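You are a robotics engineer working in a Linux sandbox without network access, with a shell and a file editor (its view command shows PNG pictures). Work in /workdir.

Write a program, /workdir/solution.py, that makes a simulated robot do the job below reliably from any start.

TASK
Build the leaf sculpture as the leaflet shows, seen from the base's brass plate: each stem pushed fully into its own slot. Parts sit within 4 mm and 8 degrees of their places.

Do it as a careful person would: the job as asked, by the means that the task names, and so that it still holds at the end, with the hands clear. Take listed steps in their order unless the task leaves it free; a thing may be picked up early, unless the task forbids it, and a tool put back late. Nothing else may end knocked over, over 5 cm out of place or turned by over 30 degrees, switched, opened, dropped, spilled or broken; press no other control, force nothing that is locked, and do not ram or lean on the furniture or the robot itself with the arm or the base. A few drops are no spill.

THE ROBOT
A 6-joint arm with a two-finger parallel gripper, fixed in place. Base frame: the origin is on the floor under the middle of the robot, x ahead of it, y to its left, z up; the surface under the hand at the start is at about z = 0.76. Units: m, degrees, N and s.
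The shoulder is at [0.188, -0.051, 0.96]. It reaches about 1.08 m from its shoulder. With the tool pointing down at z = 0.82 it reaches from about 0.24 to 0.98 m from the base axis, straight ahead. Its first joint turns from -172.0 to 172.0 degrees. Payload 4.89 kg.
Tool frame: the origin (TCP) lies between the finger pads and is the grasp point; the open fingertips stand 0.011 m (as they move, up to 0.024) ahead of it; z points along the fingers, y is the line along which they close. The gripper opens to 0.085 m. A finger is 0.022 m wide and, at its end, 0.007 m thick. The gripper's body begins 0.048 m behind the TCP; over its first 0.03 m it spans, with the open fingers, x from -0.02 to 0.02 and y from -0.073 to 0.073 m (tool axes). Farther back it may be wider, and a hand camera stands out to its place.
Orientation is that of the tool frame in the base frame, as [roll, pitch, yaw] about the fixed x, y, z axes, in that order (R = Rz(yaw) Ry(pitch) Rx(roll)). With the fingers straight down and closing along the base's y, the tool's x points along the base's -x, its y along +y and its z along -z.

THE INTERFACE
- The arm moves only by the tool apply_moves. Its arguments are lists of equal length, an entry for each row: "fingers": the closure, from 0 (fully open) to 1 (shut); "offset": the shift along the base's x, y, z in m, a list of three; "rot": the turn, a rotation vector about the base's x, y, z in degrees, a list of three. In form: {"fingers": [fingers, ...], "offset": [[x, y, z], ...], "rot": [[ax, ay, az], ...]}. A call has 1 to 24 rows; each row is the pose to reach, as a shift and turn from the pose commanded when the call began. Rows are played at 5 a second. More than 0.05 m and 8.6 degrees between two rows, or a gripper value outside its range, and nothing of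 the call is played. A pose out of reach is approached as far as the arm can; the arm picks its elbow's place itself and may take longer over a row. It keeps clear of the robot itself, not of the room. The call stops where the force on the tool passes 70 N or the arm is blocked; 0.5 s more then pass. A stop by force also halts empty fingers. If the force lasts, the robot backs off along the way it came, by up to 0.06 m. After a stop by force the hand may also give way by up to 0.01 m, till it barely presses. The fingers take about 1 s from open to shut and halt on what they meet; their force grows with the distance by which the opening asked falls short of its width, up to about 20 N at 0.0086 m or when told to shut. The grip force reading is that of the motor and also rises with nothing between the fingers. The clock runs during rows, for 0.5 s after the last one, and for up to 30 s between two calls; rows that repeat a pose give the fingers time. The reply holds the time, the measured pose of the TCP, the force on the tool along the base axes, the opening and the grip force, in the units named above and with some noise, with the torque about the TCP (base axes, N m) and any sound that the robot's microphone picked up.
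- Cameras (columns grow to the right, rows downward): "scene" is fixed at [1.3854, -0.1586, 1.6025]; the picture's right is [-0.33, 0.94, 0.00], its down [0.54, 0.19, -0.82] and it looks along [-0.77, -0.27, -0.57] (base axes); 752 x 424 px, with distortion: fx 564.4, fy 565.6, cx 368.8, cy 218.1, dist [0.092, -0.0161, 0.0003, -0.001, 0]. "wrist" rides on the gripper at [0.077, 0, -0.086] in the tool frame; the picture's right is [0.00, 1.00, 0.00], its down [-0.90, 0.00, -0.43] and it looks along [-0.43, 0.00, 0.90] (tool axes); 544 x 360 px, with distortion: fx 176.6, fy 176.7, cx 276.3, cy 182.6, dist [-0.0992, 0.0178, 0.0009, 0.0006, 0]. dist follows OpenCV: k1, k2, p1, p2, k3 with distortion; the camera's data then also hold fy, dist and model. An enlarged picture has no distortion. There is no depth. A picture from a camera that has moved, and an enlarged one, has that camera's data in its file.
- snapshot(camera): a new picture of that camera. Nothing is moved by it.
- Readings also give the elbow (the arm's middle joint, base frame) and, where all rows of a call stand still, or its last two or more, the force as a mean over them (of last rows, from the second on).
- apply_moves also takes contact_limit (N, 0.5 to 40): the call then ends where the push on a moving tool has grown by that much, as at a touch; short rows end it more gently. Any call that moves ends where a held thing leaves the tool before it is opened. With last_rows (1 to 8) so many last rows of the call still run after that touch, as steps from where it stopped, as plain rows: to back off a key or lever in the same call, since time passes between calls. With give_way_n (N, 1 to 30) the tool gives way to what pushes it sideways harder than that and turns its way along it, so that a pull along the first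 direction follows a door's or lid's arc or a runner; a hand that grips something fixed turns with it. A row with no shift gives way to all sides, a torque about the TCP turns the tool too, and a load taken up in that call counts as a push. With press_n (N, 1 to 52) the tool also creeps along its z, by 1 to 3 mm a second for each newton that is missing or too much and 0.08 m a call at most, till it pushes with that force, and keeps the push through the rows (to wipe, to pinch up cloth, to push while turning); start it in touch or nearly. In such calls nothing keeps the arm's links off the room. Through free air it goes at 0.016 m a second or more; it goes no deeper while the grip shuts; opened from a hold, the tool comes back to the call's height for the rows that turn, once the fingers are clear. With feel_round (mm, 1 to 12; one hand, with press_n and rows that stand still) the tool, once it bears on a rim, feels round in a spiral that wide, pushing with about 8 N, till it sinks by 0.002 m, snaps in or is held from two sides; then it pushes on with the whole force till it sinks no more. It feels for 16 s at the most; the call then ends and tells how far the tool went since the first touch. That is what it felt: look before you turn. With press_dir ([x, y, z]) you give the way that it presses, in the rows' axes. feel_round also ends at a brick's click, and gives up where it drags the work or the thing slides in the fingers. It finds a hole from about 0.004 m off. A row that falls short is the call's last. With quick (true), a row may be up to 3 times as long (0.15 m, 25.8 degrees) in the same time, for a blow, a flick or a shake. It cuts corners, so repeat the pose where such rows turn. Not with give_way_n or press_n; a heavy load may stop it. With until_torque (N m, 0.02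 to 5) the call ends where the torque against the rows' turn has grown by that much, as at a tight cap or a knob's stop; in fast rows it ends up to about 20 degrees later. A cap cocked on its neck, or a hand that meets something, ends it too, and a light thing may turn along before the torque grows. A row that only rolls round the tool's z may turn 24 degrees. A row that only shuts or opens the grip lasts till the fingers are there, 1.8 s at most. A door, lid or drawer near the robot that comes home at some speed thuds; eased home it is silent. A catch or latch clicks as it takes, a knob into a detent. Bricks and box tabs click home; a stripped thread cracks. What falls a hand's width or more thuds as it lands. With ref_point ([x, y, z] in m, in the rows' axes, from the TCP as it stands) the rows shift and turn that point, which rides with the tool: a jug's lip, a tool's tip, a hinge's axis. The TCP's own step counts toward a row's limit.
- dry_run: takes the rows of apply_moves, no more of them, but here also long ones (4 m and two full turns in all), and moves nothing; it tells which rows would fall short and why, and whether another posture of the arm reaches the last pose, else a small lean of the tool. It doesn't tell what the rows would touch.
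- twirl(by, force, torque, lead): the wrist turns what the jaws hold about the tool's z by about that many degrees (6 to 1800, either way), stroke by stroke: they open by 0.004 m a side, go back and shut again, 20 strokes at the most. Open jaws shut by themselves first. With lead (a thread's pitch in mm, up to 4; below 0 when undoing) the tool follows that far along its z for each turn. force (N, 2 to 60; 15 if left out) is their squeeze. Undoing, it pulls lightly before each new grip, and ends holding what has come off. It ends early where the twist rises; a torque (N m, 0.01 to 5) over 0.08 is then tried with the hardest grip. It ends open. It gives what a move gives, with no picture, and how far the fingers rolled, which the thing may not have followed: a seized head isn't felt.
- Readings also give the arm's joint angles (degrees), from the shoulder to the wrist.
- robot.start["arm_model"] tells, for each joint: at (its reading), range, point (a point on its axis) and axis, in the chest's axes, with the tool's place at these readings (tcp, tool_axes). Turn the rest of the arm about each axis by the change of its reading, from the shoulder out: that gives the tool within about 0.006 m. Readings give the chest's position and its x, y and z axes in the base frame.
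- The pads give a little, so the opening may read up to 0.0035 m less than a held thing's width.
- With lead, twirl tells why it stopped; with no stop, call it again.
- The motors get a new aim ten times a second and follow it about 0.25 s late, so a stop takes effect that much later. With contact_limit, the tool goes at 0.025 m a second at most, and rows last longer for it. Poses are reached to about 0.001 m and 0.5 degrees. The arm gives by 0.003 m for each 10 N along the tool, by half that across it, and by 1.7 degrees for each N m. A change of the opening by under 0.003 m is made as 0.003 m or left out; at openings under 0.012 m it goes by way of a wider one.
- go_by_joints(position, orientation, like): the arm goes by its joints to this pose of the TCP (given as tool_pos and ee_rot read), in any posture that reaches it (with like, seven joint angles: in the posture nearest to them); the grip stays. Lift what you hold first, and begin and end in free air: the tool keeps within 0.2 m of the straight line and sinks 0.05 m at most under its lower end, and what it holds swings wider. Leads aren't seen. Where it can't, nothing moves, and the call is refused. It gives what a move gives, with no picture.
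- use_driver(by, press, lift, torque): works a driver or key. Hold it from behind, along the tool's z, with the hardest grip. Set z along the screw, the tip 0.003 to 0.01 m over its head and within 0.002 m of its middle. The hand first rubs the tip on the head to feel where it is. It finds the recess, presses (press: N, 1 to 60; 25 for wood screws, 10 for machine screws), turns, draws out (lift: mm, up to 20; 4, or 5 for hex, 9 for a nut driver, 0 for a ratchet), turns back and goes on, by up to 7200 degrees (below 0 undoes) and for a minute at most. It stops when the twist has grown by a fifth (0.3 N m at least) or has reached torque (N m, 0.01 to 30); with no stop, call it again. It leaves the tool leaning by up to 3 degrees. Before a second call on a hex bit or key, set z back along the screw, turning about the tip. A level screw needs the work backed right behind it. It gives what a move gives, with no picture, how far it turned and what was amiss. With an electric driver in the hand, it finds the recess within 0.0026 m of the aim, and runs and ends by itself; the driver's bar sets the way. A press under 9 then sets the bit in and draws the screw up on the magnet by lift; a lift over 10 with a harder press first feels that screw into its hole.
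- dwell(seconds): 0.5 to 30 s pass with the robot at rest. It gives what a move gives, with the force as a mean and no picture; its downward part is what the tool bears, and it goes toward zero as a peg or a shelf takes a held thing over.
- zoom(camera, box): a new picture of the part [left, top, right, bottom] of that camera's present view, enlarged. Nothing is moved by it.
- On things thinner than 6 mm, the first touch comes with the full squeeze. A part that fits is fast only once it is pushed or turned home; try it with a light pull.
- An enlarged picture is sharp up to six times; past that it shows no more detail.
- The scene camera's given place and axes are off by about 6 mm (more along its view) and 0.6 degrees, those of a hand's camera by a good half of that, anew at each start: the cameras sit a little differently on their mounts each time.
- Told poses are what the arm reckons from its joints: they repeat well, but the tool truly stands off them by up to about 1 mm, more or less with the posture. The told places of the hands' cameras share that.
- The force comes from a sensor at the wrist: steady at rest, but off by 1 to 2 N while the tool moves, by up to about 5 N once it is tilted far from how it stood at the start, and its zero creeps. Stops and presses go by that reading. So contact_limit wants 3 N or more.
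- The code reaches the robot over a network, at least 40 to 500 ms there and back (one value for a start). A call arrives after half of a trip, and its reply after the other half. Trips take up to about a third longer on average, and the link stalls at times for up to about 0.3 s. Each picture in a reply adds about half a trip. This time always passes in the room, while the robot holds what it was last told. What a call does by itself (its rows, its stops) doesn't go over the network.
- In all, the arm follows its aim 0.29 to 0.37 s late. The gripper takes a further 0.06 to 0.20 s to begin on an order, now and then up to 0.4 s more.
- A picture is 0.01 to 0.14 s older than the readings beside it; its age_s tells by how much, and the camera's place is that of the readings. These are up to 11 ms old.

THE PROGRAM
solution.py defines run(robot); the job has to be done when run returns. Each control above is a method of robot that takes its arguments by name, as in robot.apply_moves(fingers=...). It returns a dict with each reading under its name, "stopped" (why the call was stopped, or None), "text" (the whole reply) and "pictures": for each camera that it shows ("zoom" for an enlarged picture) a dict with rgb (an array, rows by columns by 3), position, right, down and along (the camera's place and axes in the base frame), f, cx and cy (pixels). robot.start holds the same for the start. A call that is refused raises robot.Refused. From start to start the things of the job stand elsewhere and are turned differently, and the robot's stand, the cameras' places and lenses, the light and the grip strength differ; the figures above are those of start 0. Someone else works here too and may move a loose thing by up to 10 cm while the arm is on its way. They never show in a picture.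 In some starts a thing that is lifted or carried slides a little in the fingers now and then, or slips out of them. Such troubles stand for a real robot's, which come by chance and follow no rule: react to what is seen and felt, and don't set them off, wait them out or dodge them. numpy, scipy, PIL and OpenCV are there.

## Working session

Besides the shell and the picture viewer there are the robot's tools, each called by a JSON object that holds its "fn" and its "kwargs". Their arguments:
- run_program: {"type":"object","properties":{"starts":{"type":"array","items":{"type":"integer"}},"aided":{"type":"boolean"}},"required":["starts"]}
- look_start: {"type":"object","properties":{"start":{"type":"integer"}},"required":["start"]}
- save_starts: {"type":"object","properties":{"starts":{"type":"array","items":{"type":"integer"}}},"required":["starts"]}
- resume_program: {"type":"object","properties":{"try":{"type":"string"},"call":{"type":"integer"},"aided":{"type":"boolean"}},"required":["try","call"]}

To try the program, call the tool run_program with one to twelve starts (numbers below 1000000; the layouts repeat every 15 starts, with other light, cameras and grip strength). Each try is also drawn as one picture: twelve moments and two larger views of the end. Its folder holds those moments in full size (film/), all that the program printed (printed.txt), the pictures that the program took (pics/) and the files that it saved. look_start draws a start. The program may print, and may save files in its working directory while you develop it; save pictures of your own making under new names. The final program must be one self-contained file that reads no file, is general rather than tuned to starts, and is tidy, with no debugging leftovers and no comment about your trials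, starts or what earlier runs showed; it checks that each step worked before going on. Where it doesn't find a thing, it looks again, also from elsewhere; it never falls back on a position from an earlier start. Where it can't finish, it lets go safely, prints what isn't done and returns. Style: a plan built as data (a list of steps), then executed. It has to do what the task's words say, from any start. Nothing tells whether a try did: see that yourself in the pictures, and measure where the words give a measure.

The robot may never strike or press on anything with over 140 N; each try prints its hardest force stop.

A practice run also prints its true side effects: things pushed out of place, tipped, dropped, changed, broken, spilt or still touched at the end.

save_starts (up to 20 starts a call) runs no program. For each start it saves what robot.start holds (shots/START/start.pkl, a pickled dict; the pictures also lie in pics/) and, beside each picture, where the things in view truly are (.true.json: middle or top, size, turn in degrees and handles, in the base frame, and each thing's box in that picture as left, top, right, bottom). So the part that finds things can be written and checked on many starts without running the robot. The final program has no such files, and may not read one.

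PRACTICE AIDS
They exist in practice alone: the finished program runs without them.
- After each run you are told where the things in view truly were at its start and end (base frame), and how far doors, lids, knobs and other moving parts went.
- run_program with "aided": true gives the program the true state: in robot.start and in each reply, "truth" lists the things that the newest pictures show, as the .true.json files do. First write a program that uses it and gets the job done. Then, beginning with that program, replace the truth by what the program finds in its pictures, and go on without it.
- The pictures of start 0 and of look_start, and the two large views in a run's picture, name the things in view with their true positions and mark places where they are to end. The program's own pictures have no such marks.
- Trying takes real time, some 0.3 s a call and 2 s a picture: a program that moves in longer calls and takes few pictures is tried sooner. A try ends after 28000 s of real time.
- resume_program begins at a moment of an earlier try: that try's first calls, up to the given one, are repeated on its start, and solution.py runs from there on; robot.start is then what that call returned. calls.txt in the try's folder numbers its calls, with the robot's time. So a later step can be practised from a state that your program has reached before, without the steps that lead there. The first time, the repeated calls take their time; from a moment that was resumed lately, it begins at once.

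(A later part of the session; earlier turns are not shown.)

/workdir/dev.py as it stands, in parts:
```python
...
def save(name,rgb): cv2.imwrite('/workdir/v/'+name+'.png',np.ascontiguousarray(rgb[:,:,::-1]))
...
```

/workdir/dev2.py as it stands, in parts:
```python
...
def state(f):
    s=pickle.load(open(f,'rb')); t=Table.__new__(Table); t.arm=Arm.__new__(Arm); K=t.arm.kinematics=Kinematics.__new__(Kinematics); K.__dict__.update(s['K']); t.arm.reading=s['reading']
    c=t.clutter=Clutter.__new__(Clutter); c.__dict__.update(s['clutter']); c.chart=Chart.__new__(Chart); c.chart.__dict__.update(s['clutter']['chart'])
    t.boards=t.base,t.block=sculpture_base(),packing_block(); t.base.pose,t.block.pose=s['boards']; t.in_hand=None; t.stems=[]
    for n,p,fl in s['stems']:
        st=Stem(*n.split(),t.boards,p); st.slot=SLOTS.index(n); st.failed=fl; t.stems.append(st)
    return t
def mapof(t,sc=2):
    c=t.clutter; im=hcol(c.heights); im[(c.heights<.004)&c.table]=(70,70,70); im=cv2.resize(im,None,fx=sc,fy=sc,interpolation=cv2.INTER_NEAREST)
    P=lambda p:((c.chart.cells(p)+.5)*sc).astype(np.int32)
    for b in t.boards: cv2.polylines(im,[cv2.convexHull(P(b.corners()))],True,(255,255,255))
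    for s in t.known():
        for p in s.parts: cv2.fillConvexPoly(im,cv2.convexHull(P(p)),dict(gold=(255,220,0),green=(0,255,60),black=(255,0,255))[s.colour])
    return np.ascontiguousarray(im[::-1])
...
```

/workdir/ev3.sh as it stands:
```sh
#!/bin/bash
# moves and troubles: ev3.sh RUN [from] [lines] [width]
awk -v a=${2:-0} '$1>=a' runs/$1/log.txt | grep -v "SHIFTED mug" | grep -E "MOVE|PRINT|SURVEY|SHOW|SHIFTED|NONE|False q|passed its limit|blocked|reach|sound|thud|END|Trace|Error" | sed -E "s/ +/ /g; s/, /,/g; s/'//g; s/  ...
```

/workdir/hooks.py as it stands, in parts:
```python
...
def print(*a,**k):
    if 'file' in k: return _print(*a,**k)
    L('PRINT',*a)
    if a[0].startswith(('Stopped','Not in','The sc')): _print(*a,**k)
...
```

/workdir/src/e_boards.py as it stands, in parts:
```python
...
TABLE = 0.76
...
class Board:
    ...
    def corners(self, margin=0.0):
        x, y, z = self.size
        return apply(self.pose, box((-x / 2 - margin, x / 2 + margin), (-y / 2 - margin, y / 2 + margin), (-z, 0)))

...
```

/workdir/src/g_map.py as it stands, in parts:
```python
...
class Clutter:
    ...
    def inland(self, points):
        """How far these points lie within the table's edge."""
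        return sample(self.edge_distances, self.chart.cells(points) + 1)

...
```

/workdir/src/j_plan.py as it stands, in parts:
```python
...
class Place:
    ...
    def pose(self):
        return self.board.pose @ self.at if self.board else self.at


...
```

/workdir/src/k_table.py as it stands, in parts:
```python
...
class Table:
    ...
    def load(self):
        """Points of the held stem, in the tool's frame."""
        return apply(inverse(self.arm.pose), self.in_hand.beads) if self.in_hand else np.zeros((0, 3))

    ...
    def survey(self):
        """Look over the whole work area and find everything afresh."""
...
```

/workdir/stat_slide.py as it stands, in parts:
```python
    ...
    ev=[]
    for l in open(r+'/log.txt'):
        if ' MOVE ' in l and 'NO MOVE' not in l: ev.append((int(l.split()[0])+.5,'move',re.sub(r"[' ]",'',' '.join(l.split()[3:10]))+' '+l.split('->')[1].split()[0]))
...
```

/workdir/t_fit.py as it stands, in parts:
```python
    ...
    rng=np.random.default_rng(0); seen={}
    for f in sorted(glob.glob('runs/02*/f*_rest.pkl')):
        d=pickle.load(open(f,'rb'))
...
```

```bash
cd /workdir; cat src/j_plan.py src/k_table.py
```

```text
# ---------------------------------------------------------------------------
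# Planning. A stem goes to its slot in one move if a grasp suits both places. Otherwise it is first
# laid down afresh or stood in a hole of the block, where it can be taken another way.
# ---------------------------------------------------------------------------

MARGINS = (0.004, 0.0022, 0.0008)
MOVE_COST, DRAW_COST = 2.0, 7.0
NOWHERE = np.zeros((0, 3))
ELBOW_ROOM = 0.14  # how near a standing stem may be in the hand's way


@dataclass
class Place:
    """A stem's pose on the table, or in a board's frame."""
    at: np.ndarray
    board: Board = None

    @property
    def pose(self):
        return self.board.pose @ self.at if self.board else self.at


@dataclass
class Move:
    stem: Stem
    grasp: Grasp
    place: Place
    margin: float


def hole_places(board, hole):
    return [Place(pose(board.holes[hole] - TENON * UP, turn(UP, half)), board) for half in (0, 180)]


def lying(stem, middle, towards, roll):
    """The pose of a stem at rest on the table, on a face (roll 0 or 180) or on an edge."""
    low, far, high = (0.0065, stem.length - 0.002, 0.002) if roll % 180 == 0 else (0.009, stem.length - 0.033, 0.018)
    z = unit(heading(towards) + UP * (high - low) / (far - 0.018))
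    collar = np.array([*middle[:2], TABLE + low]) - heading(towards) * (stem.length / 2 - 0.018)
    return pose(collar - 0.018 * z, axes(z, heading(towards + 90)) @ turn(UP, roll))


class Planner:
    """Finds the next move for one stem, among the other things as they are."""

    def __init__(self, space, stem, avoid=NOWHERE):
        """With points to avoid, the stem is only to be moved aside from them."""
        self.space, self.clutter, self.stem, self.avoid = space, space.clutter, stem, avoid
        self.base, self.block = space.boards
        self.slot = hole_places(self.base, stem.slot)

    @cached_property
    def distances(self):
        taken = self.space.all > 0
        taken[self.space.index(self.avoid)] = True
        outside, inside = (cv2.distanceTransform(mask.astype(np.uint8), cv2.DIST_L2, 3) for mask in (~taken, taken))
        return (outside - inside) * self.space.STEP

    def room(self, points):
        """How far these points lie from things, seen from above; below zero within them."""
        return self.distances[self.space.index(points)]

    def usable(self, grasps):
        """Those of these grasps for which there is room where the stem is now."""
        untried = (grasp for grasp in grasps if grasp.key[:3] not in self.stem.failed)
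        return list(filter(None, (self.space.fitted(self.stem.pose, grasp) for grasp in untried)))

    def puts(self, grasp, place):
        if place.board and (grasp.key[0] not in ("shank", "leaf") or grasp.manner in self.stem.unsuited):
            return False
        if grasp.key[0] == "press":
            path = np.linspace(self.stem.pose, place.pose, 8) @ grasp.tool
            return all(self.space.hand_clear(tool, 0.0) for tool in path) and self.space.workable(path[-1], grasp)
        return self.space.eased(place.pose, grasp, 0.0005 if place.board else 0.007) is not None

    def holes(self):
        """The free holes of the block, those nearer to the robot first."""
        places = [place for hole in range(len(self.block.holes)) for place in hole_places(self.block, hole)
                  if self.space.stem_clear(self.stem, place.pose)
                  and np.all(np.linalg.norm(self.avoid - place.pose[:3, 3], axis=1) > ELBOW_ROOM + 0.01)]
        return sorted(places, key=lambda place: np.linalg.norm(place.pose[:3, 3] - self.space.kinematics.origin))

    def spots(self, rolls):
        """Free places to lie on the table, the roomier and nearer first."""
        stem = self.stem
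        middles = self.clutter.chart.places(np.argwhere(self.clutter.table[::5, ::5])[:, ::-1] * 5)
        detour = sum(np.linalg.norm(middles - at[:2, 3], axis=1) for at in (stem.pose, self.slot[0].pose))
        ranked = []
        for towards in range(0, 360, 30):
            points = middles[:, None] + np.linspace(-0.5, 0.5, 9)[:, None] * stem.length * heading(towards)[:2]
            free, inside = self.room(points).min(1), self.clutter.inland(points)
            cost = detour - 8 * np.minimum(free, 0.06) - 5 * np.minimum(inside.min(1), INLAND)
            cost[(free < 0.03) | (inside.min(1) < 0.045) | (inside[:, 4] < 0.07)] = np.inf
            for _ in range(5):
                k = cost.argmin()
                if np.isfinite(cost[k]):
                    ranked.append((cost[k], towards, middles[k]))
                cost[np.linalg.norm(middles - middles[k], axis=1) < 0.09] = np.inf
        return [Place(lying(stem, middle, towards, roll))
                for _, towards, middle in sorted(ranked, key=lambda spot: spot[0]) for roll in rolls]

    def onward(self, places, goals, most):
        """Those of these places from which one move leads to one of the goals, with that move's cost."""
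        def leads_on(grasp):
            return grasp and any(self.puts(grasp, goal) for goal in goals)

        suited = {}
        for place in places:
            side = is_upright(place.pose) or round(bearing(place.pose[2, :2]) / 90) % 4 + 2
            if side not in suited:
                suited[side] = list(itertools.islice(filter(leads_on, grasps_for(self.stem, place.pose)), most))
            grasp = next(filter(leads_on, (self.space.fitted(place.pose, g) for g in suited[side])), None)
            if grasp:
                yield place, grasp.cost

    def best(self, grasps, places):
        """The cheapest way into one of these places, which come with the cost of going on from them."""
        found = []
        for rank, (place, cost) in enumerate(places):
            grasp = next((g for g in grasps if self.puts(g, place)), None)
            if grasp:
                cost += grasp.cost + rank / 20 + MOVE_COST * self.stem.detours.count(place.board)
                found.append((cost, Move(self.stem, grasp, place, self.space.margin)))
            if len(found) == 6:
                break
        return min(found, key=lambda way: way[0], default=(np.inf, None))

    def next_move(self, grasps, may_seat):
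        """The best first move with one of these grasps, and the cost of the whole way."""
        may_seat = may_seat and self.space.stem_clear(self.stem, self.slot[0].pose)
        ways = [self.best(grasps, [(place, 0) for place in self.slot if may_seat])]
        if grasps and ways[0][0] > MOVE_COST + 1:
            level = abs(grasps[0].tool[0, 2]) < abs(grasps[0].tool[1, 2]) or is_upright(self.stem.pose)
            spots = self.spots((0, 180) if level else (0, 180, 90, 270))
            spots = [place for place in spots if any(self.puts(g, place) for g in grasps[:25])]
            holes = list(self.onward(self.holes(), self.slot, 12))
            ways.append(self.best(grasps, ((p, c + MOVE_COST) for p, c in self.onward(spots, self.slot, 12))))
            ways.append(self.best(grasps, [(p, c + MOVE_COST + 0.5) for p, c in holes]))
            if not any(move for _, move in ways):
                further = self.onward(spots, [place for place, _ in holes[:6]], 12)
                ways.append(self.best(grasps, ((p, c + 2 * MOVE_COST + 2) for p, c in further)))
                ways.append(self.best(grasps, [(p, 20) for p in spots if len(self.avoid)]))
        return min(ways, key=lambda way: way[0])

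    def draw_out(self):
        """The best way to draw the stem along the table to where it can be taken, and the cost of that."""
        stem, places = self.stem, []
        grasps, least = grasps_for(stem, stem.pose), np.minimum(self.room(stem.beads), 0.008) - 0.0015
        for far, towards in itertools.product((0.025, 0.05, 0.08, 0.12), range(0, 360, 20)):
            path = stem.beads + np.linspace(0, far, 12)[:, None, None] * heading(towards)
            if np.all(self.room(path) > least) and self.clutter.inland(path[-1]).min() > 0.03:
                at = shifted(stem.pose, far * heading(towards))
                cost = next((grasp.cost for grasp in grasps if self.space.fitted(at, grasp)), np.inf)
                places.append((Place(at), cost + 10 * far + 60 * max(0.03 - self.room(path[-1]).min(), 0) + DRAW_COST))
        places = sorted((entry for entry in places if np.isfinite(entry[1])), key=lambda entry: entry[1])
        return self.best(self.usable(presses_for(stem)), places)


def lies_on(upper, lower):
    """Whether lifting one stem would lift the other."""
    (a, ra, _), (b, rb, _) = stem_beads(upper.length), stem_beads(lower.length)
    gaps = apply(upper.pose, a)[:, None] - apply(lower.pose, b)
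    over = np.linalg.norm(gaps[..., :2], axis=2) < ra[:, None] + rb - 0.0005
    return over.any() and not is_upright(upper.pose) and np.median(gaps[..., 2][over]) > 0.002


def best_move(table, stem, held=None, may_seat=True, avoid=NOWHERE):
    """The cost and the next move for a stem, with the widest margin that is worth its while."""
    best, cramped = (np.inf, None), []
    for level, margin in enumerate(MARGINS):
        if best[0] > 1.5 * level + 0.5:
            planner = Planner(table.space(margin, stem), stem, avoid)
            grasps = [held] if held else planner.usable(grasps_for(stem, stem.pose))
            cost, move = planner.next_move(grasps, may_seat)
            best = min(best, (cost + 1.5 * level, move), key=lambda way: way[0])
            cramped += [] if grasps else [planner]
    if len(cramped) > 1 and not is_upright(stem.pose):
        best = next((way for way in map(Planner.draw_out, cramped) if way[1]), best)
    return best


def choose_move(table, wanted):
    """A move that brings one of the wanted stems nearer to its slot, if need be by clearing the way; or None."""
    loose = [stem for stem in table.known() if not stem.is_home()]
    free = [stem for stem in loose if not any(lies_on(other, stem) for other in loose if other is not stem)]
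    ways = [(np.inf, None)]
    for stem in (stem for stem in wanted if stem in free):
        ways.append(best_move(table, stem))
        if ways[-1][0] < 3 * MOVE_COST:
            break
    move = min(ways, key=lambda way: way[0])[1]
    if move:
        return move
    in_the_way = []
    for stem, other in itertools.product((stem for stem in wanted if stem in loose), free):
        avoid = np.vstack([stem.beads, seat(table.base, stem.slot)[:3, 3]])
        gap = cKDTree(avoid[:, :2]).query(other.beads[:, :2])[0].min()
        if other is not stem and gap < (ELBOW_ROOM if is_upright(other.pose) else 0.028):
            in_the_way.append((gap - lies_on(other, stem), other, avoid))
    for _, other, avoid in sorted(in_the_way, key=lambda entry: entry[0]):
        move = best_move(table, other, may_seat=False, avoid=avoid)[1]
        if move:
            return move
    return next(filter(None, (best_move(table, stem)[1] for stem in wanted if stem in loose and stem not in free)), None)


# ---------------------------------------------------------------------------
# What is known of the things on the table, and the looking that keeps it true
# ---------------------------------------------------------------------------

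class Table:
    EYE_HEIGHT, SAFE_HEIGHT, STEREO_STEP, BUMP = 1.16, 1.08, pose(0.04 * EY), 8.0

    def __init__(self, robot, arm):
        self.arm, self.eyes, self.clutter = arm, Eyes(robot, arm), None
        self.boards = self.base, self.block = sculpture_base(), packing_block()
        self.stems = [Stem(size, colour, self.boards) for size in LENGTHS for colour in COLOURS]
        self.in_hand = None

    def known(self, *but):
        """The stems that lie or stand at known places."""
        return [stem for stem in self.stems if stem.pose is not None and stem not in (self.in_hand, *but)]

    def space(self, margin, *but):
        return Space(self.arm.kinematics, self.clutter, self.boards, self.known(*but), margin)

    def load(self):
        """Points of the held stem, in the tool's frame."""
        return apply(inverse(self.arm.pose), self.in_hand.beads) if self.in_hand else np.zeros((0, 3))

    def way_to(self, goal, opening=0.0):
        arm, load, opening = self.arm, self.load(), round(max(opening, self.arm.opening), 3)
        return next(filter(None, (self.space(m).route(arm, arm.pose, goal, opening, load) for m in MARGINS)), None)

    def drive(self, route):
        """Go along a route; on the way down, slowly and only till a touch."""
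        self.carry(route[0])
        self.carry(route[1], contact_limit=self.BUMP)

    def travel(self, goal, opening=0.0):
        """Take the hand to this pose over all that is in the way, opening it so far if it is empty."""
        route = self.way_to(goal, opening)
        if not route:
            self.rise()
            route = self.way_to(goal, opening)
        if not route:
            raise Blocked("there is no way for the hand")
        if not self.in_hand:
            self.arm.set_opening(opening)
        self.drive(route)

    def hover(self, middles, eye=None):
        """Take the held stem, leaning as it does, to just over one of these places, best in sight of the eye."""
        arm, space, load, trials = self.arm, self.space(MARGINS[0]), self.load(), []
        opening = round(max(arm.opening, 0), 3)
        body = np.vstack([*hand_points(opening), load])
        for (rank, middle), yaw in itertools.product(enumerate(middles), range(-150, 151, 30)):
            tool = pose(middle, turn(UP, yaw) @ arm.pose[:3, :3]) @ pose(-load.mean(0))
            tool = shifted(tool, (0.03 - space.above(space.wide, apply(tool, body))) * UP)
            if space.arm_clear(tool):
                worth = -rank / 50 if eye is None else (space.in_sight(tool, opening, apply(tool, load[::3]), eye)
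                                                        + abs(tool[:3, 1] @ unit(eye - middle)) / 4)
                trials.append((abs(yaw) / 900 + tool[2, 3] / 2 - worth, tool))
        for _, tool in sorted(trials, key=lambda trial: trial[0])[:5]:
            route = self.way_to(tool)
            if route:
                return self.drive(route)

    def show(self):
        """Hold the stem where the scene camera sees it well."""
        line = np.linspace(self.base.pose[:3, 3], self.block.pose[:3, 3], 4)
        line += np.maximum(INLAND + 0.03 - self.clutter.inland(line), 0)[:, None] * self.directions()[1]
        self.hover(line, self.eyes.scene.first["position"])

    def carry(self, rows, **options):
        """As Arm.follow, with the pose of a held stem kept up to date."""
        before = self.arm.pose
        try:
            self.arm.follow(rows, **options)
        finally:
            if self.in_hand:
                self.in_hand.pose = self.arm.pose @ inverse(before) @ self.in_hand.pose

    def ease(self, goal):
        self.carry(self.arm.rows_between(self.arm.pose, goal, 0.25))

    def cross(self, goal):
        """Go from one pose high over the table to another; tells whether there was a way."""
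        rows = next(self.arm.ways(self.arm.pose, goal), None)
        if rows:
            self.carry(rows[1::2] + [goal])
        return bool(rows)

    def rise(self):
        """Take the hand up over all that stands on the table, and open it wide if it is empty."""
        arm, height = self.arm, self.SAFE_HEIGHT + 0.1 * bool(self.in_hand)
        steps = [arm.kinematics.off_mast(arm.pose)]
        if self.clutter:
            steps += self.space(MARGINS[-1]).climb(steps[0], round(max(arm.opening, 0), 3), self.load())[1:]
        self.carry(arm.rows_between(arm.pose, steps[0]) + [step for step in steps[1:] if step[2, 3] < height])
        top = arm.kinematics.nearby(shifted(arm.pose, max(height - arm.pose[2, 3], 0) * UP))
        if top is not None:
            self.carry([arm.kinematics.off_mast(row) for row in arm.rows_between(arm.pose, top, 0.5)])
        if not self.in_hand:
            arm.set_opening(arm.FULL_OPENING)

    def directions(self):
        """The level ways from the base to the block, and across that away from the robot."""
        along = unit((self.block.pose - self.base.pose)[:3, 3] * [1, 1, 0])
        across = np.cross(UP, along)
        return along, across * np.sign(across @ (self.block.pose[:3, 3] - self.arm.kinematics.origin))

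    def tour(self, line):
        """Take the hand's camera along the front and then the back of a line of places; tells which at each."""
        away = self.directions()[1]
        self.rise()
        for side, offset, lean, row in ((-1, -0.17, 0.3, line), (1, 0.11, 0.0, line[::-1])):
            rotation = axes(-UP + lean * away, side * away)
            for place in row:
                eye = np.array([*(place + offset * away)[:2], self.EYE_HEIGHT + 0.1 * bool(self.in_hand)])
                tool = pose(eye - rotation @ self.eyes.mount[:3, 3], rotation)
                tool = self.arm.kinematics.nearby(tool, (0, 12, -12, 24, -24), self.STEREO_STEP)
                if tool is not None and self.cross(tool):
                    yield side < 0

    def spot_boards(self):
        """Find the boards roughly: with the scene camera, and failing that with the hand's from all round."""
        arm, origin = self.arm, self.arm.kinematics.origin
        self.rise()
        first, chart, views = arm.pose, Chart(origin, 1.0, 0.0015), []
        for swing in (0, 25, 50, 75, 50, 25, 0, -25, -50, -75):
            if views:
                tool = arm.kinematics.nearby(arm.kinematics.swung(first, swing))
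                if tool is not None:
                    self.cross(tool)
                views.append(self.eyes.wide(self.eyes.wrist))
            views[:1] = [self.eyes.wide(self.eyes.scene)]
            matches = [board.match(dark_spots(views, chart, board.top)) for board in self.boards]
            if all(count > 4.2 for count, _ in matches):
                self.base.pose, self.block.pose = (at for _, at in matches)
                return views[0]
        raise Blocked("the base or the packing block is nowhere to be seen")

    def survey(self):
        """Look over the whole work area and find everything afresh."""
        eyes, first = self.eyes, self.clutter is None
        whole = self.spot_boards() if first else None
        along, away = self.directions()
        ends = self.base.pose[:3, 3] - 0.13 * along, self.block.pose[:3, 3] + 0.2 * along
        views, pairs = [], []
        for k, front in enumerate(self.tour(np.linspace(*ends, 5) + (not first) * 0.02 * (along + away))):
            views.append(eyes.wide(eyes.wrist))
            if front or k % 2 == 0:
                self.arm.go(self.arm.pose @ self.STEREO_STEP, pace=1.0)
                pairs.append((views[-1], eyes.wide(eyes.wrist)))
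            if k == 0:
                close = eyes.close(eyes.scene, disc(self.block.pose[:3, 3] + 0.04 * away, 0.29), 0.0008, 6)
        if first:
            self.learn_cameras(views, [whole, close])
        else:
            self.refind_boards(views)
        views.append(close)
        area = np.vstack([self.base.corners(0.1 if first else 0.2), self.block.corners(0.27 if first else 0.33)])
        find_stems(self.stems, views, area)
        self.clutter = Clutter(views + [whole] * first, [DepthMap(*pair) for pair in pairs], self.boards,
                               self.known(), np.vstack([self.base.corners(0.28), self.block.corners(0.35)]))

    def learn_cameras(self, wrist_views, scene_views):
        """Learn the table's colour in each camera, the cameras' errors and the boards' true poses."""
        for views in (wrist_views, scene_views[1:]):
            pixels = np.vstack([view.rgb[view.clear > 0][::11] for view in views])
            views[0].camera.table_colour = np.median(pixels, axis=0).astype(np.float32)
        for board in self.boards:
            count, board.pose = board.match(dark_spots(wrist_views, Chart(board.pose[:3, 3], 0.3, 0.001), board.top))
            if count < 4.2:
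                raise Blocked("the base or the packing block is not where it seemed to be")
        calibrate(self.eyes.wrist, self.boards, wrist_views, 0.025, free=True, landmarks=self.eyes.fingertips(wrist_views))
        calibrate(self.eyes.scene, self.boards, scene_views, 0.06, free=False)

    def register(self, board, views, play=0.001):
        """Correct a board's pose, and with it the stems that stand in it; tells whether it is there."""
        standing = {stem: stem.hole_in(board) for stem in self.known() if stem.hole_in(board) is not None}
        board.filled, last, told = set(standing.values()), board.pose, [view.told for view in views]
        reaches = (0.004, 0.002, 0.0015, 0.001)
        if play > 0.001:
            board.pose, reaches = self.sought(board, views), (0.008, *reaches)
        there = register(board, views, reaches, play) > 0.3
        if not there:
            board.pose = last
            for view, as_told in zip(views, told):
                view.told = as_told
        for stem in standing:
            stem.pose = board.pose @ inverse(last) @ stem.pose
        return there

    def sought(self, board, views):
        if board is self.base:
            return board.trace(views)
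        at = board.match(dark_spots(views, Chart(board.pose[:3, 3], 0.3, 0.001), board.top))[1]
        if at is None:
            return board.pose
        quarters = [slid(at, (0, 0, k * np.pi / 2)) for k in range(4)]
        return max(quarters, key=lambda quarter: quarter[:3, 0] @ board.pose[:3, 0])

    def refind_boards(self, views):
        for board in self.boards:
            if not self.register(board, views):
                self.register(board, views, play=0.01)

    def search(self, middle, wanted=()):
        """Look round a place from above; find the boards, the wanted stems and those nearby afresh."""
        middle, views = np.array([*middle[:2], TABLE]), []
        area, along = disc(middle, 0.22), self.directions()[0]
        for _ in self.tour([middle - 0.1 * along, middle + 0.1 * along]):
            views.append(self.eyes.close(self.eyes.wrist, area, 0.0009))
        views.append(self.eyes.close(self.eyes.scene, area, 0.0008))
        self.refind_boards(views)
        near = [stem for stem in self.known(*wanted) if np.linalg.norm((stem.beads - middle)[:, :2], axis=1).min() < 0.07]
        if near or wanted:
            find_stems([*wanted, *near], views, area, self.known(*wanted, *near))

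    def glance(self, stem, also=(), detail=0.0005):
        """Both cameras' views of a stem, and of some points, with what is close round them."""
        points = (np.vstack([stem.beads[::3], *also])[:, None] + box(*[(-0.012, 0.012)] * 3)).reshape(-1, 3)
        views = [self.eyes.close(camera, points, detail, 2) for camera in (self.eyes.wrist, self.eyes.scene)]
        others = [(other.colour == stem.colour, part) for other in self.known(stem) for part in other.parts]
        for view in views:
            view.screen([part for alike, part in others if not alike], [part for alike, part in others if alike])
        return views

    def confirm(self, stem):
        """Refine the pose of a stem that the hand is near; tells whether it is there."""
        last, spread, pivot = stem.pose, (0.002, 0.002, 0.002, 0.03, 0.03, 0.2), None
        if any(stem.hole_in(board) is not None for board in self.boards):
            spread, pivot = (0.0007, 0.0007, 0.001, 0.02, 0.02, 0.05), pose(TENON * UP)
        there = stem.fit(self.glance(stem), spread, pivot, WELL_SEEN) > LIKELY
        stem.pose = stem.pose if there else last
        return there


def disc(middle, radius):
    """Points just over the table, round a place."""
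    points = box(*[np.linspace(-radius, radius, 13)] * 2, (0,))
    return points[np.linalg.norm(points, axis=1) < 1.02 * radius] + [*middle[:2], TABLE + 0.01]
```

```bash
cd /workdir; cat src/g_map.py; ls runs/029_start97 | grep -v "^[df][0-9]" | head -20; sed -n 515,525p runs/029_start97/calls.txt | cut -c1-400; ls runs/029_start97/film; ls runs | tail -12
```

```text
# ---------------------------------------------------------------------------
# The table and whatever else stands on it
# ---------------------------------------------------------------------------

class DepthMap:
    """The depths seen in two views, of which the second was taken a little farther to the right."""

    def __init__(self, one, other):
        baseline = other.pose[:3, 3] - one.pose[:3, 3]
        ahead = one.pose[:3, 2] - unit(baseline) * (unit(baseline) @ one.pose[:3, 2])
        self.view = copy.copy(one)
        self.view.told = pose(one.pose[:3, 3], axes(ahead, baseline)) @ inverse(one.camera.error)
        self.view.f, self.view.centre, self.view.size = one.f * 0.75, one.centre * 0.75, tuple(
            int(k * 0.75) for k in one.size)
        greys, seen = [], []
        for view in (one, other):
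            warp = self.view.lens @ self.view.pose[:3, :3].T @ view.pose[:3, :3] @ np.linalg.inv(view.lens)
            grey = (np.sqrt(cv2.GaussianBlur(view.rgb, (0, 0), 0.7).mean(2)) * 15.9).astype(np.uint8)
            greys.append(np.pad(cv2.warpPerspective(grey, warp, self.view.size), ((0, 0), (96, 0))))
            seen.append(cv2.erode(cv2.warpPerspective(view.clear, warp, self.view.size), np.ones((7, 7))))
        matcher = cv2.StereoSGBM_create(minDisparity=0, numDisparities=96, blockSize=7, P1=300, P2=3000,
                                        disp12MaxDiff=1, uniquenessRatio=12, speckleWindowSize=300,
                                        speckleRange=1, preFilterCap=31)
        shift = matcher.compute(*greys)[:, 96:].astype(np.float32) / 16
        rows, columns = np.indices(shift.shape)
        partner = np.clip(columns - shift.round().astype(int), 0, shift.shape[1] - 1)
        shift *= (shift > 2) * seen[0] * seen[1][rows, partner] * (partner > 0)
        shift = cv2.dilate(shift, np.ones((5, 5)))
        self.view.clear = (shift > 0).astype(np.uint8)
        self.depths = self.view.f * np.linalg.norm(baseline) / np.maximum(shift, 1e-3)

    def gaps(self, points):
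        """How far behind each point the surface seen through it lies; nan where none was seen."""
        pixels, depths = self.view.project(points)
        seen = self.view.shows(pixels)
        columns, rows = pixels.round().astype(int).T * seen
        return np.where(seen, self.depths[rows, columns] - depths, np.nan)


class Clutter:
    """Where the table is, and the heights of all on it but the stems and the boards.

    Space is free where a view shows bare wood through it or a depth map shows something behind it.
    The views cut off the tops of tall things, so these are all taken to be at least of a full height.
    """

    STEP, HEIGHT, TALL, FULL_HEIGHT = 0.004, 0.36, 0.13, 0.28

    def __init__(self, views, depth_maps, boards, stems, area):
        self.chart = chart = Chart(area, 0.0, self.STEP)
        self.table = self.find_table(depth_maps, boards)
        images = []
        for view in views:
            known = view.cover([part for stem in stems for part in stem.parts], 0.003)
            bare = cv2.medianBlur(shades(view, boards)["bare"], 5)
            images.append(np.dstack([bare, 255 - bare]) * (view.clear & (1 - known))[..., None])
        heights = np.arange(1.5, self.HEIGHT / self.STEP, dtype=np.float32) * self.STEP
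        free, strange = np.moveaxis(list(layers(views, images, boards, chart, TABLE + heights)), 3, 0)
        solid = (free < 130 + strange // 6) & (strange > 400)
        cubes = np.argwhere(solid)
        points = np.column_stack([chart.places(cubes[:, :0:-1]), TABLE + heights[cubes[:, 0]]])
        gaps = np.array([depth_map.gaps(points) for depth_map in depth_maps])
        surface = np.zeros_like(solid)
        surface[tuple(cubes.T)] = (abs(gaps) < 0.01).sum(0) > 1
        solid[tuple(cubes.T)] = (gaps > 0.015).sum(0) <= (abs(gaps) < 0.015).sum(0) // 2
        aloft = solid[heights > self.TALL].sum(0) > 3
        borne = np.cumsum(~solid, axis=0) <= 4
        solid = ndimage.binary_opening(solid & (borne | surface), np.ones((1, 3, 3)))
        labels = ndimage.label(solid)[0]
        solid &= np.isin(labels, np.unique(labels[:4, ndimage.binary_dilation(self.table, iterations=8)]))
        self.heights = (solid * (heights + self.STEP / 2)[:, None, None]).max(0)
        tall = ndimage.binary_propagation(self.heights > self.TALL, mask=aloft & (self.heights > 0.06))
        tall = cv2.morphologyEx(np.float32(self.FULL_HEIGHT) * tall, cv2.MORPH_CLOSE, np.ones((9, 9)))
        self.heights = np.maximum(self.heights, tall)
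        self.heights *= ndimage.binary_dilation(self.table, iterations=15)

    @cached_property
    def edge_distances(self):
        inside, outside = (cv2.distanceTransform(np.pad(mask, 1, constant_values=beyond).astype(np.uint8), cv2.DIST_L2, 3)
                           for mask, beyond in ((self.table, 0), (~self.table, 1)))
        return (inside - outside) * self.STEP

    def inland(self, points):
        """How far these points lie within the table's edge."""
        return sample(self.edge_distances, self.chart.cells(points) + 1)

    def find_table(self, depth_maps, boards):
        cells = np.indices(self.chart.size[::-1]).reshape(2, -1).T[:, ::-1]
        gaps = np.array([m.gaps(np.insert(self.chart.places(cells), 2, TABLE, axis=1)) for m in depth_maps])
        level = ((gaps < 0.04).sum(0) > (gaps > 0.1).sum(0)).reshape(self.chart.size[::-1]).astype(np.uint8)
        for step, width in ((cv2.MORPH_CLOSE, 7), (cv2.MORPH_OPEN, 25)):
            level = cv2.morphologyEx(level, step, np.ones((width, width)))
        for board in boards:
            cv2.fillConvexPoly(level, cv2.convexHull(self.chart.cells(board.corners()).astype(np.int32)), 1)
        return ndimage.binary_fill_holes(level)


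calls.txt
film
film.png
log.txt
m0538.pkl
m1243.pkl
pics
printed.txt
s0097_survey.pkl
s0538_nomove.pkl
s0630_nomove.pkl
s0630_survey.pkl
s0722_nomove.pkl
s0722_survey.pkl
s0814_nomove.pkl
s0814_survey.pkl
s0949_nomove.pkl
s1040_nomove.pkl
s1040_survey.pkl
s1132_nomove.pkl
515 893.5 s apply_moves
516 895.1 s apply_moves
517 896.9 s apply_moves
518 897.1 s zoom
519 897.5 s zoom
520 903.8 s apply_moves
521 906.0 s apply_moves
522 907.2 s apply_moves
523 909.9 s apply_moves
524 910.1 s zoom
525 910.4 s zoom
00_0s.png
01_51s.png
02_126s.png
03_206s.png
04_338s.png
05_466s.png
06_717s.png
07_933s.png
08_1148s.png
09_1443s.png
10_1684s.png
11_2083s.png
027_start79
027_start81
027_start83
027_start93
028_start83
028_start86
028_start87
028_start89
029_start90
029_start92
029_start94
029_start97
```

```bash
cd /workdir; ls runs/029_start97/pics | awk -F_ '$1>=519 && $1<=540' | grep png | tr '\n' ' '; cat mj.py; cat dev2.py; grep -n "520" runs/029_start97/printed.txt | head
```

```text
523_zoom.png 524_zoom.png 525_zoom.png 533_zoom.png 535_zoom.png 538_zoom.png 539_zoom.png import sys,cv2,numpy as np,glob
# mj.py width cols run:call ...
w=int(sys.argv[1]); cols=int(sys.argv[2]); ims=[]
for a in sys.argv[3:]:
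    r,c=a.split(':'); d=sorted(glob.glob(f'/workdir/runs/*start{r}'))[-1] if '_' not in r else '/workdir/runs/'+r
    for f in sorted(glob.glob(f'{d}/d{int(c):04d}_*.jpg')):
        i=cv2.imread(f); s=min(w/i.shape[1],w*.36/i.shape[0]); i=cv2.resize(i,None,fx=s,fy=s,interpolation=cv2.INTER_AREA); cv2.putText(i,a,(3,16),0,.6,(0,255,255),2); ims.append(i)
H=max(i.shape[0] for i in ims);W=max(i.shape[1] for i in ims)
M=np.zeros((-(-len(ims)//cols)*H,cols*W,3),np.uint8)
for k,i in enumerate(ims): M[k//cols*H:k//cols*H+i.shape[0],k%cols*W:k%cols*W+i.shape[1]]=i
cv2.imwrite('/workdir/v/a.png',M)
exec(open('dev.py').read())
def state(f):
    s=pickle.load(open(f,'rb')); t=Table.__new__(Table); t.arm=Arm.__new__(Arm); K=t.arm.kinematics=Kinematics.__new__(Kinematics); K.__dict__.update(s['K']); t.arm.reading=s['reading']
    c=t.clutter=Clutter.__new__(Clutter); c.__dict__.update(s['clutter']); c.chart=Chart.__new__(Chart); c.chart.__dict__.update(s['clutter']['chart'])
    t.boards=t.base,t.block=sculpture_base(),packing_block(); t.base.pose,t.block.pose=s['boards']; t.in_hand=None; t.stems=[]
    for n,p,fl in s['stems']:
        st=Stem(*n.split(),t.boards,p); st.slot=SLOTS.index(n); st.failed=fl; t.stems.append(st)
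    return t
def mapof(t,sc=2):
    c=t.clutter; im=hcol(c.heights); im[(c.heights<.004)&c.table]=(70,70,70); im=cv2.resize(im,None,fx=sc,fy=sc,interpolation=cv2.INTER_NEAREST)
    P=lambda p:((c.chart.cells(p)+.5)*sc).astype(np.int32)
    for b in t.boards: cv2.polylines(im,[cv2.convexHull(P(b.corners()))],True,(255,255,255))
    for s in t.known():
        for p in s.parts: cv2.fillConvexPoly(im,cv2.convexHull(P(p)),dict(gold=(255,220,0),green=(0,255,60),black=(255,0,255))[s.colour])
    return np.ascontiguousarray(im[::-1])
def local(t,s,half=0.14,step=0.0006):
    c=t.clutter
    mid=apply(s.pose,UP*s.length/2); ch=Chart(mid,half,step)
    P=ch.places(np.indices(ch.size[::-1]).transpose(1,2,0)[...,::-1]); ix=np.clip(c.chart.cells(P)+.5,0,np.array(c.chart.size)-1).astype(int)
    im=np.full((*ch.size[::-1],3),235,np.uint8); im[~c.table[ix[...,1],ix[...,0]]]=190; h=c.heights[ix[...,1],ix[...,0]]; im[h>0]=hcol(h)[h>0]
    for b in t.boards: cv2.fillConvexPoly(im,cv2.convexHull(ch.cells(b.corners()).astype(np.int32)),(200,170,130))
    for o in sorted(t.known(),key=lambda o:apply(o.pose,UP*o.length/2)[2]):
        for p in stem_parts(o.length):
            hull=cv2.convexHull((ch.cells(apply(o.pose,p))*16).astype(np.int32))
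            cv2.fillConvexPoly(im,hull,dict(gold=(200,160,0),green=(0,130,60),black=(30,30,30))[o.colour],cv2.LINE_AA,4)
            if o is s: cv2.polylines(im,[hull],True,(255,0,0),1,cv2.LINE_AA,4)
    im=np.ascontiguousarray(im[::-1])
    cv2.putText(im,f'{s.name} z %.0f %.0f roll %.0f'%(1e3*(s.pose[2,3]-TABLE),1e3*(apply(s.pose,UP*s.length)[2]-TABLE),bearing(s.pose[2,:2])),(2,14),0,.45,(0,0,255),1,cv2.LINE_AA)
    im[-1]=0; im[:,-1]=0
    return im
from collections import Counter
def why(sp,tool,opening,upwards=0):
    fingers, body = (apply(tool, points) for points in hand_points(opening))
    if sp.above(sp.fine,fingers)<0: return 'fingers'
    if sp.above(sp.rough,body)<0.003+sp.margin: return 'body'
    rises = np.arange(0, upwards + 0.001, 0.012)
    points = (sp.points - rises[:, None, None] * UP).reshape(-1, 3)
    near = np.linalg.norm(points - apply(tool, -0.07 * UP), axis=1) < 0.14
    if near.any():
        f,b = hand_gaps(tool, opening, points[near], np.tile(sp.radii, len(rises))[near])
        if f.min() < sp.margin or b.min() < sp.margin + 0.001: return 'standing'
    if sp.kinematics.joints(tool,sp.spare) is None: return 'reach'
    if not sp.arm_clear(tool): return 'armclutter'
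def whyg(sp,at,g):
    tool=at@g.tool; o=g.opening(sp.margin)
    rise = max(0.0005 - sp.above(sp.fine, apply(tool, hand_points(o)[0])), 0)
    if rise>g.spare: return 'rise'
    tool=shifted(tool,rise*UP)
    for k in (0,.0225,.045):
        w=why(sp,tool@pose(-k*UP),o)
        if w: return w+str(k)
    if not sp.arm_clear(shifted(tool,LIFT*UP)): return 'lift'
    w=why(sp,tool,g.width,.16)
    if w: return 'up'+w
    w=why(sp,tool@pose(-.045*UP),o,.16)
    if w: return 'upo'+w
    return 'OK'
```

View /workdir/runs/029_start97/film/07_933s.png

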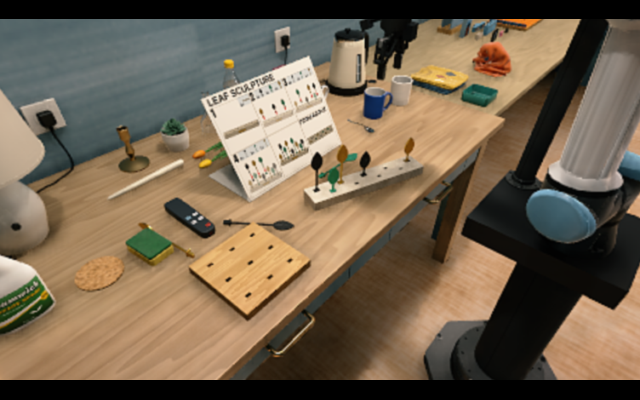

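```bash
cd /workdir; export OMP_NUM_THREADS=1 OPENBLAS_NUM_THREADS=1; cat > t_97.py <<'E'
exec(open('dev2.py').read())
t=state('runs/029_start97/s0538_nomove.pkl')
c=t.clutter
print(t.base.pose[:3,3], c.inland(t.base.corners()), c.inland(np.array([[0.189,-0.524,0.98],[0.079,-0.461,0],[0.79,-0.635,0]])))
save(mapof(t,3))
E
python3 t_97.py; tail -5 dev.py; for r in 90 92; do ./ev3.sh 029_start$r 0 70 130; echo; done
```

```text
[ 0.18843727 -0.51507816  0.792     ] [0.10767625 0.10767625 0.044885   0.044885   0.22418645 0.22418645
 0.16139507 0.16139507] [0.13919128 0.08073524 0.25283653]
    print()
    pickle.dump((base.pose,block.pose,C['wrist'].error,C['scene'].error,[s.pose for s in d['stems']]),open(cache,'wb'))
    return d
def hcol(h):
    im=cv2.applyColorMap((np.sqrt(h.clip(0,.4)/.4)*255).astype(np.uint8),cv2.COLORMAP_TURBO)[:,:,::-1].copy(); im[h<.004]=0; im[h<-.01]=(90,0,90); im[h<-5]=70; return im
 0 0.0 SURVEY
 98 59.4 PRINT DISPLACED base [58.9,-30.3] yaw 9
 98 59.4 MOVE short green (shank,1,4,45,1) G m 0.0022 -> SLOT [0.191,-0.519,0.776]
 133 148.6 PRINT short green stem: the hole is not where it was
 155 186.2 PRINT DISPLACED short gold [69.0,-28.0,0.0]
 155 186.2 MOVE short gold (shank,1,0,45,-1) m 0.004 -> lay [0.165,-0.621,0.768]
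 159 201.3 fit short gold rest False q0.01/0.01 n1 views [0.0,0.0] err[82.0,-36.2,-0.3] tilt 93/93
 174 218.4 MOVE short black (shank,1,2,45,1) G m 0.0008 -> hole [0.47,-0.466,0.768]
 201 278.7 fit short black held False q0.59/0.76 n2 views [0.0,0.47] err[0.9,0.3,1.5] tilt 1/0
 205 282.6 PRINT DISPLACED block [41.9,-49.4] yaw -9
 205 282.6 MOVE short black (leaf,3,3,70,1) m 0.004 -> SLOT [0.029,-0.557,0.776]
 210 295.3 fit short black rest False q0.02/0.02 n1 views [0.0,0.0] err[53.3,-38.9,-0.1] tilt 1/0
 226 314.4 MOVE short black (leaf,3,3,70,1) m 0.004 -> SLOT [0.029,-0.557,0.776]
 255 361.8 MOVE tall black (shank,5,1,0,1) G m 0.004 -> lay [0.101,-0.621,0.768]
 264 385.4 SHIFTED tall black leaf stem [0.0,0.0,0.0] yaw 107.0 99.0 since 263
 277 402.3 PRINT DISPLACED base [-46.8,49.5] yaw 5
 277 402.3 MOVE short gold (collar,1,2,0,1) G m 0.0008 -> lay [0.145,-0.541,0.768]
 280 408.1 fit short gold rest False q0.27/0.27 n1 views [0.18,0.35] err[0.3,1.1,-0.3] tilt 93/93
 295 425.9 MOVE short gold (collar,1,2,0,1) G m 0.0008 -> lay [0.145,-0.541,0.768]
 299 448.1 fit short gold rest False q0.31/0.31 n1 views [0.23,0.35] err[-0.0,1.3,0.1] tilt 93/93
 305 456.3 fit short gold held False q0.29/0.32 n84 views [0.3,0.32] err[-0.2,0.4,0.3] tilt 93/93
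 307 465.8 PRINT short gold stem: the force on the tool changed by as much as was asked
 312 472.4 PRINT short gold stem: the force on the tool changed by as much as was asked
 316 477.2 SHIFTED short green leaf stem [0.0,7.0,1.0] yaw 13.0 13.0 since 315
 316 477.2 SHIFTED short black leaf stem [-1.0,5.0,3.0] yaw -167.0 -167.0 since 315
 317 478.3 PRINT short gold stem: the force on the tool changed by as much as was asked
 318 479.6 SHIFTED short green leaf stem [1.0,-5.0,-1.0] yaw 13.0 14.0 since 317
 318 479.6 SHIFTED short black leaf stem [1.0,-5.0,-3.0] yaw -167.0 -167.0 since 317
 320 479.6 PRINT short gold stem: held so,it has no good place
 321 482.8 SHIFTED short black leaf stem [-5.0,0.0,0.0] yaw -167.0 -166.0 since 320
 341 507.7 PRINT DISPLACED short gold [131.9,-2.1,-19.2]
 341 507.7 MOVE short gold (shank,1,4,45,1) G m 0.0008 -> lay [0.192,-0.586,0.768]
 346 536.7 fit short gold rest False q0.02/0.02 n1 views [0.0,0.0] err[130.9,-3.2,-22.3] tilt 93/116
 364 565.6 MOVE short gold (leaf,3,1,25,1) G m 0.0008 -> SLOT [-0.127,-0.595,0.776]
 401 633.7 MOVE medium green (shank,2,2,35,1) G m 0.004 -> hole [0.47,-0.466,0.768]
 434 689.4 MOVE medium green (shank,3,3,45,1) m 0.004 -> SLOT [-0.049,-0.576,0.776]
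 465 737.6 MOVE medium black (shank,2,2,35,1) G m 0.004 -> hole [0.47,-0.466,0.768]
 498 786.0 PRINT DISPLACED base [-56.0,-33.9] yaw -15
 498 786.0 MOVE medium black (shank,3,3,45,1) m 0.004 -> SLOT [0.129,-0.596,0.776]
 532 840.0 PRINT medium black stem: the hole is not where it was
 555 875.8 MOVE medium gold (shank,2,2,0,1) G m 0.004 -> lay [0.355,-0.653,0.767]
 560 894.8 fit medium gold rest False q0.26/0.26 n1 views [0.22,0.24] err[-0.7,0.9,-0.5] tilt 92/92
 575 911.9 MOVE medium gold (shank,2,2,0,1) G m 0.004 -> lay [0.355,-0.653,0.767]
 579 934.4 fit medium gold rest False q0.25/0.25 n1 views [0.21,0.23] err[-0.5,0.8,-0.2] tilt 92/92
 593 962.0 MOVE medium gold (shank,3,2,45,1) G m 0.004 -> hole [0.47,-0.466,0.768]
 625 1001.1 MOVE medium gold (leaf,5,1,90,1) m 0.004 -> SLOT [0.105,-0.539,0.776]
 652 1039.6 MOVE tall black (leaf,6,1,45,1) m 0.004 -> SLOT [-0.094,-0.562,0.776]
 684 1088.0 MOVE tall gold (flange,0.009,1,0,-1) G m 0.004 -> lay [0.213,-0.628,0.768]
 706 1158.8 MOVE tall gold (shank,4,1,45,1) m 0.004 -> SLOT [-0.016,-0.543,0.776]
 742 1207.5 MOVE tall green (shank,2,2,0,1) G m 0.004 -> lay [0.213,-0.628,0.767]
 764 1250.8 MOVE tall green (shank,3,2,45,1) G m 0.004 -> hole [0.47,-0.466,0.768]
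 801 1301.1 MOVE tall green (leaf,6,1,90,1) m 0.004 -> SLOT [0.061,-0.525,0.776]
 833 1347.6 SHOW
 884 1405.0 PRINT The sculpture is built.
 884 1405.0 END

 0 0.0 SURVEY
 98 80.4 PRINT DISPLACED base [67.7,4.5] yaw -7
 98 80.4 MOVE short gold (collar,1,2,0,1) G m 0.004 -> lay [0.245,-0.446,0.768]
 106 132.7 SHIFTED short gold leaf stem [3.0,1.0,0.0] yaw 45.0 53.0 since 105
 106 132.7 SHIFTED short black leaf stem [5.0,3.0,0.0] yaw 98.0 100.0 since 105
 109 134.6 fit short gold held False q0.33/0.41 n84 views [0.07,0.03] err[-3.4,-3.1,0.9] tilt 94/93
 117 163.5 PRINT DISPLACED short gold [-37.5,-27.6,-0.0]
 117 163.5 MOVE short gold (shank,1,4,55,1) G m 0.004 -> SLOT [0.349,-0.512,0.776]
 121 170.7 fit short gold rest False q0.06/0.06 n1 views [0.0,0.0] err[-38.8,-22.2,-0.3] tilt 93/93
 139 203.9 MOVE short gold (shank,1,2,45,1) m 0.004 -> SLOT [0.275,-0.499,0.776]
 173 270.5 PRINT DISPLACED block [33.3,37.9] yaw 8
 173 270.5 MOVE short black (flange,0,2,0,-1) G m 0.004 -> lay [0.364,-0.604,0.768]
 176 287.0 PRINT short black stem: the force on the tool changed by as much as was asked
 193 312.2 MOVE short black (flange,-0.009,2,0,-1) G m 0.004 -> lay [0.344,-0.604,0.768]
 203 344.5 fit short black held False q0.27/0.42 n84 views [0.0,0.13] err[-0.2,-4.5,-2.1] tilt 89/86
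 213 374.3 MOVE short black (shank,1,2,45,1) G m 0.0022 -> hole [0.47,-0.418,0.768]
 242 424.4 PRINT DISPLACED base [-46.8,49.5] yaw 5
 242 424.4 MOVE short black (leaf,3,1,90,1) m 0.004 -> SLOT [0.074,-0.492,0.776]
 273 474.4 PRINT short black stem: the hole is not where it was
 292 510.4 MOVE medium black (shank,2,2,25,-1) m 0.004 -> hole [0.47,-0.418,0.768]
 325 576.6 MOVE short green (collar,1,2,25,1) m 0.004 -> lay [0.019,-0.461,0.768]
 344 620.4 MOVE short green (shank,1,2,45,1) G m 0.004 -> hole [0.535,-0.418,0.768]
 372 669.3 MOVE short green (leaf,3,1,70,1) m 0.004 -> SLOT [0.012,-0.596,0.776]
 399 713.3 MOVE medium gold (shank,2,2,25,-1) G m 0.004 -> hole [0.535,-0.418,0.768]
 431 775.9 MOVE medium gold (shank,3,1,45,1) m 0.004 -> SLOT [0.044,-0.562,0.776]
 473 842.4 PRINT DISPLACED base [-49.6,81.5] yaw 17
 473 842.4 MOVE medium black (shank,2,1,25,-1) m 0.004 -> SLOT [-0.066,-0.546,0.776]
 506 918.0 PRINT medium black stem: the hole is not where it was
 517 954.5 MOVE medium black (leaf,5,1,45,1) m 0.004 -> SLOT [-0.033,-0.584,0.776]
 525 973.6 SHIFTED medium black leaf stem [0.0,-1.0,0.0] yaw -180.0 169.0 since 524
 548 1004.1 MOVE medium green (flange,-0.009,2,0,1) G m 0.004 -> lay [0.266,-0.617,0.767]
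 557 1033.0 PRINT medium green stem: the held thing left the tool
 574 1058.2 MOVE medium green (shank,2,0,25,1) G m 0.004 -> lay [0.096,-0.421,0.767]
 595 1124.4 MOVE medium green (shank,3,0,45,1) G m 0.004 -> SLOT [0.198,-0.52,0.776]
 625 1167.0 MOVE tall black (shank,3,2,35,1) m 0.004 -> hole [0.47,-0.418,0.768]
 660 1224.3 MOVE tall black (shank,4,1,45,1) m 0.004 -> SLOT [0.244,-0.532,0.776]
 703 1284.6 MOVE tall green (leaf,6,1,90,1) m 0.004 -> SLOT [0.09,-0.575,0.776]
 736 1339.1 MOVE tall gold (shank,5,2,0,1) G m 0.0008 -> lay [0.748,-0.696,0.767]
 758 1384.9 MOVE tall gold (shank,4,2,45,1) G m 0.004 -> hole [0.47,-0.418,0.768]
 792 1433.1 MOVE tall gold (leaf,6,1,90,1) m 0.004 -> SLOT [0.166,-0.554,0.776]
 843 1520.7 PRINT The sculpture is built.
 843 1520.7 END
Traceback (most recent call last):
  File "/workdir/t_97.py", line 5, in <module>
    save(mapof(t,3))
    ~~~~^^^^^^^^^^^^
TypeError: save() missing 1 required positional argument: 'rgb'
```

```bash
cd /workdir; export OMP_NUM_THREADS=1 OPENBLAS_NUM_THREADS=1; cat > t_slips.py <<'E'
import glob,re,pickle,numpy as np,os
exec(open('dev2.py').read())
for d in sorted(glob.glob('runs/02[2-9]_*')):
    if not os.path.exists(d+'/log.txt'): continue
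    L=open(d+'/log.txt').read().split('\n')
    moves=sum('MOVE' in l and 'NO MOVE' not in l for l in L)
    sv=sorted(glob.glob(d+'/s*survey.pkl'))
    t=state(sv[0]) if sv else None
    out=[]
    for i,l in enumerate(L):
        if 'PRINT' in l and ('slipped' in l or 'left the tool' in l):
            name=' '.join(l.split('PRINT')[1].split()[:2]); call=int(l.split()[0])
            mv=[x for x in L[:i] if 'MOVE' in x][-1]
            s=next((x for x in L[i:i+6] if 'SEARCH' in x),None)
            if not s: continue
            p=np.array(eval(s.split('SEARCH')[1]))
            end=None
            for f in sorted(glob.glob(d+'/f*_rest.pkl')):
                if int(os.path.basename(f)[1:5])>call:
                    x=pickle.load(open(f,'rb'))
                    if x['name']==name and x['truth']: end=np.array(x['truth']['centre']); break
            out.append('   %s c%d %s h %.2f inl %.2f -> %s'%(name,call,re.sub(r"[' ]","",mv.split('(')[1].split(')')[0]),p[2]-TABLE,t.clutter.inland(p[None])[0], 'LOST' if end is None else 'moved %.3f inl %.2f'%(np.linalg.norm((end-p)[:2]),t.clutter.inland(end[None])[0])))
    print(d,moves,'moves'); 
    for o in out: print(o)
E
python3 t_slips.py
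```

```text
runs/023_start60 21 moves
   tall black c233 shank,5,1,0,1 h 0.08 inl 0.25 -> moved 0.132 inl 0.28
runs/023_start61 21 moves
   short gold c105 shank,1,2,45,1 h 0.07 inl 0.08 -> moved 0.035 inl 0.05
   medium black c371 shank,2,2,0,1 h 0.06 inl 0.17 -> moved 0.041 inl 0.16
   tall gold c526 shank,2,2,25,1 h 0.09 inl 0.14 -> moved 0.019 inl 0.15
runs/023_start69 18 moves
runs/023_start73 20 moves
   medium gold c297 shank,1,2,-20,1 h 0.05 inl 0.29 -> moved 0.022 inl 0.28
runs/024_start45 12 moves
   short green c536 shank,1,2,55,1 h 0.10 inl 0.12 -> moved 0.065 inl 0.18
runs/024_start49 10 moves
runs/025_start62 23 moves
runs/025_start65 4 moves
runs/025_start67 10 moves
runs/025_start70 7 moves
   short green c235 shank,1,2,45,1 h 0.05 inl 0.18 -> moved 0.018 inl 0.20
runs/026_start78 23 moves
   short black c168 shank,1,2,55,1 h 0.05 inl 0.21 -> moved 0.010 inl 0.20
   medium green c321 shank,2,2,45,-1 h 0.04 inl 0.16 -> moved 0.019 inl 0.17
   tall gold c624 shank,2,2,25,1 h 0.10 inl 0.09 -> moved 0.038 inl 0.06
   tall gold c656 shank,2,2,35,1 h 0.10 inl 0.08 -> moved 0.043 inl 0.04
runs/026_start80 16 moves
runs/026_start82 18 moves
runs/026_start85 22 moves
runs/027_start79 45 moves
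   medium black c487 shank,2,2,45,1 h 0.13 inl 0.23 -> moved 0.080 inl 0.26
   medium black c514 shank,3,2,45,1 h 0.10 inl 0.25 -> moved 0.064 inl 0.25
   tall gold c653 shank,4,2,0,1 h 0.07 inl 0.26 -> moved 0.154 inl 0.26
   tall green c764 shank,3,2,45,1 h 0.05 inl 0.29 -> moved 0.013 inl 0.28
   tall green c1048 shank,3,2,45,1 h 0.05 inl 0.27 -> moved 0.042 inl 0.28
   tall green c1118 shank,3,2,45,1 h 0.05 inl 0.27 -> moved 0.029 inl 0.29
   tall green c1258 shank,3,2,45,1 h 0.03 inl 0.27 -> moved 0.025 inl 0.28
runs/027_start81 21 moves
runs/027_start83 10 moves
   short black c114 shank,1,2,55,1 h 0.12 inl 0.11 -> LOST
   medium green c139 shank,2,1,0,1 h 0.05 inl 0.05 -> LOST
runs/027_start93 20 moves
runs/028_start83 32 moves
   medium green c135 shank,2,3,25,1 h 0.05 inl 0.05 -> moved 0.018 inl 0.05
   medium green c158 shank,2,3,0,1 h 0.06 inl 0.05 -> moved 0.030 inl 0.05
   short green c257 collar,0,2,-25,1 h 0.29 inl 0.26 -> moved 0.030 inl 0.29
   short green c337 leaf,3,1,90,1 h 0.14 inl 0.13 -> moved 0.042 inl 0.14
   tall green c738 shank,2,2,25,1 h 0.02 inl 0.25 -> moved 0.025 inl 0.27
   tall green c787 flange,0,2,0,1 h 0.09 inl 0.21 -> moved 0.028 inl 0.20
   tall green c850 leaf,6,1,90,1 h 0.16 inl 0.10 -> moved 0.003 inl 0.10
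runs/028_start86 19 moves
runs/028_start87 22 moves
runs/028_start89 18 moves
runs/029_start90 24 moves
runs/029_start92 24 moves
   medium green c557 flange,-0.009,2,0,1 h 0.04 inl 0.05 -> moved 0.022 inl 0.04
runs/029_start94 0 moves
runs/029_start97 20 moves
   medium green c520 shank,2,2,45,-1 h 0.22 inl 0.14 -> LOST
   tall gold c896 flange,-0.009,3,0,-1 h 0.30 inl 0.19 -> moved 0.079 inl 0.23
```

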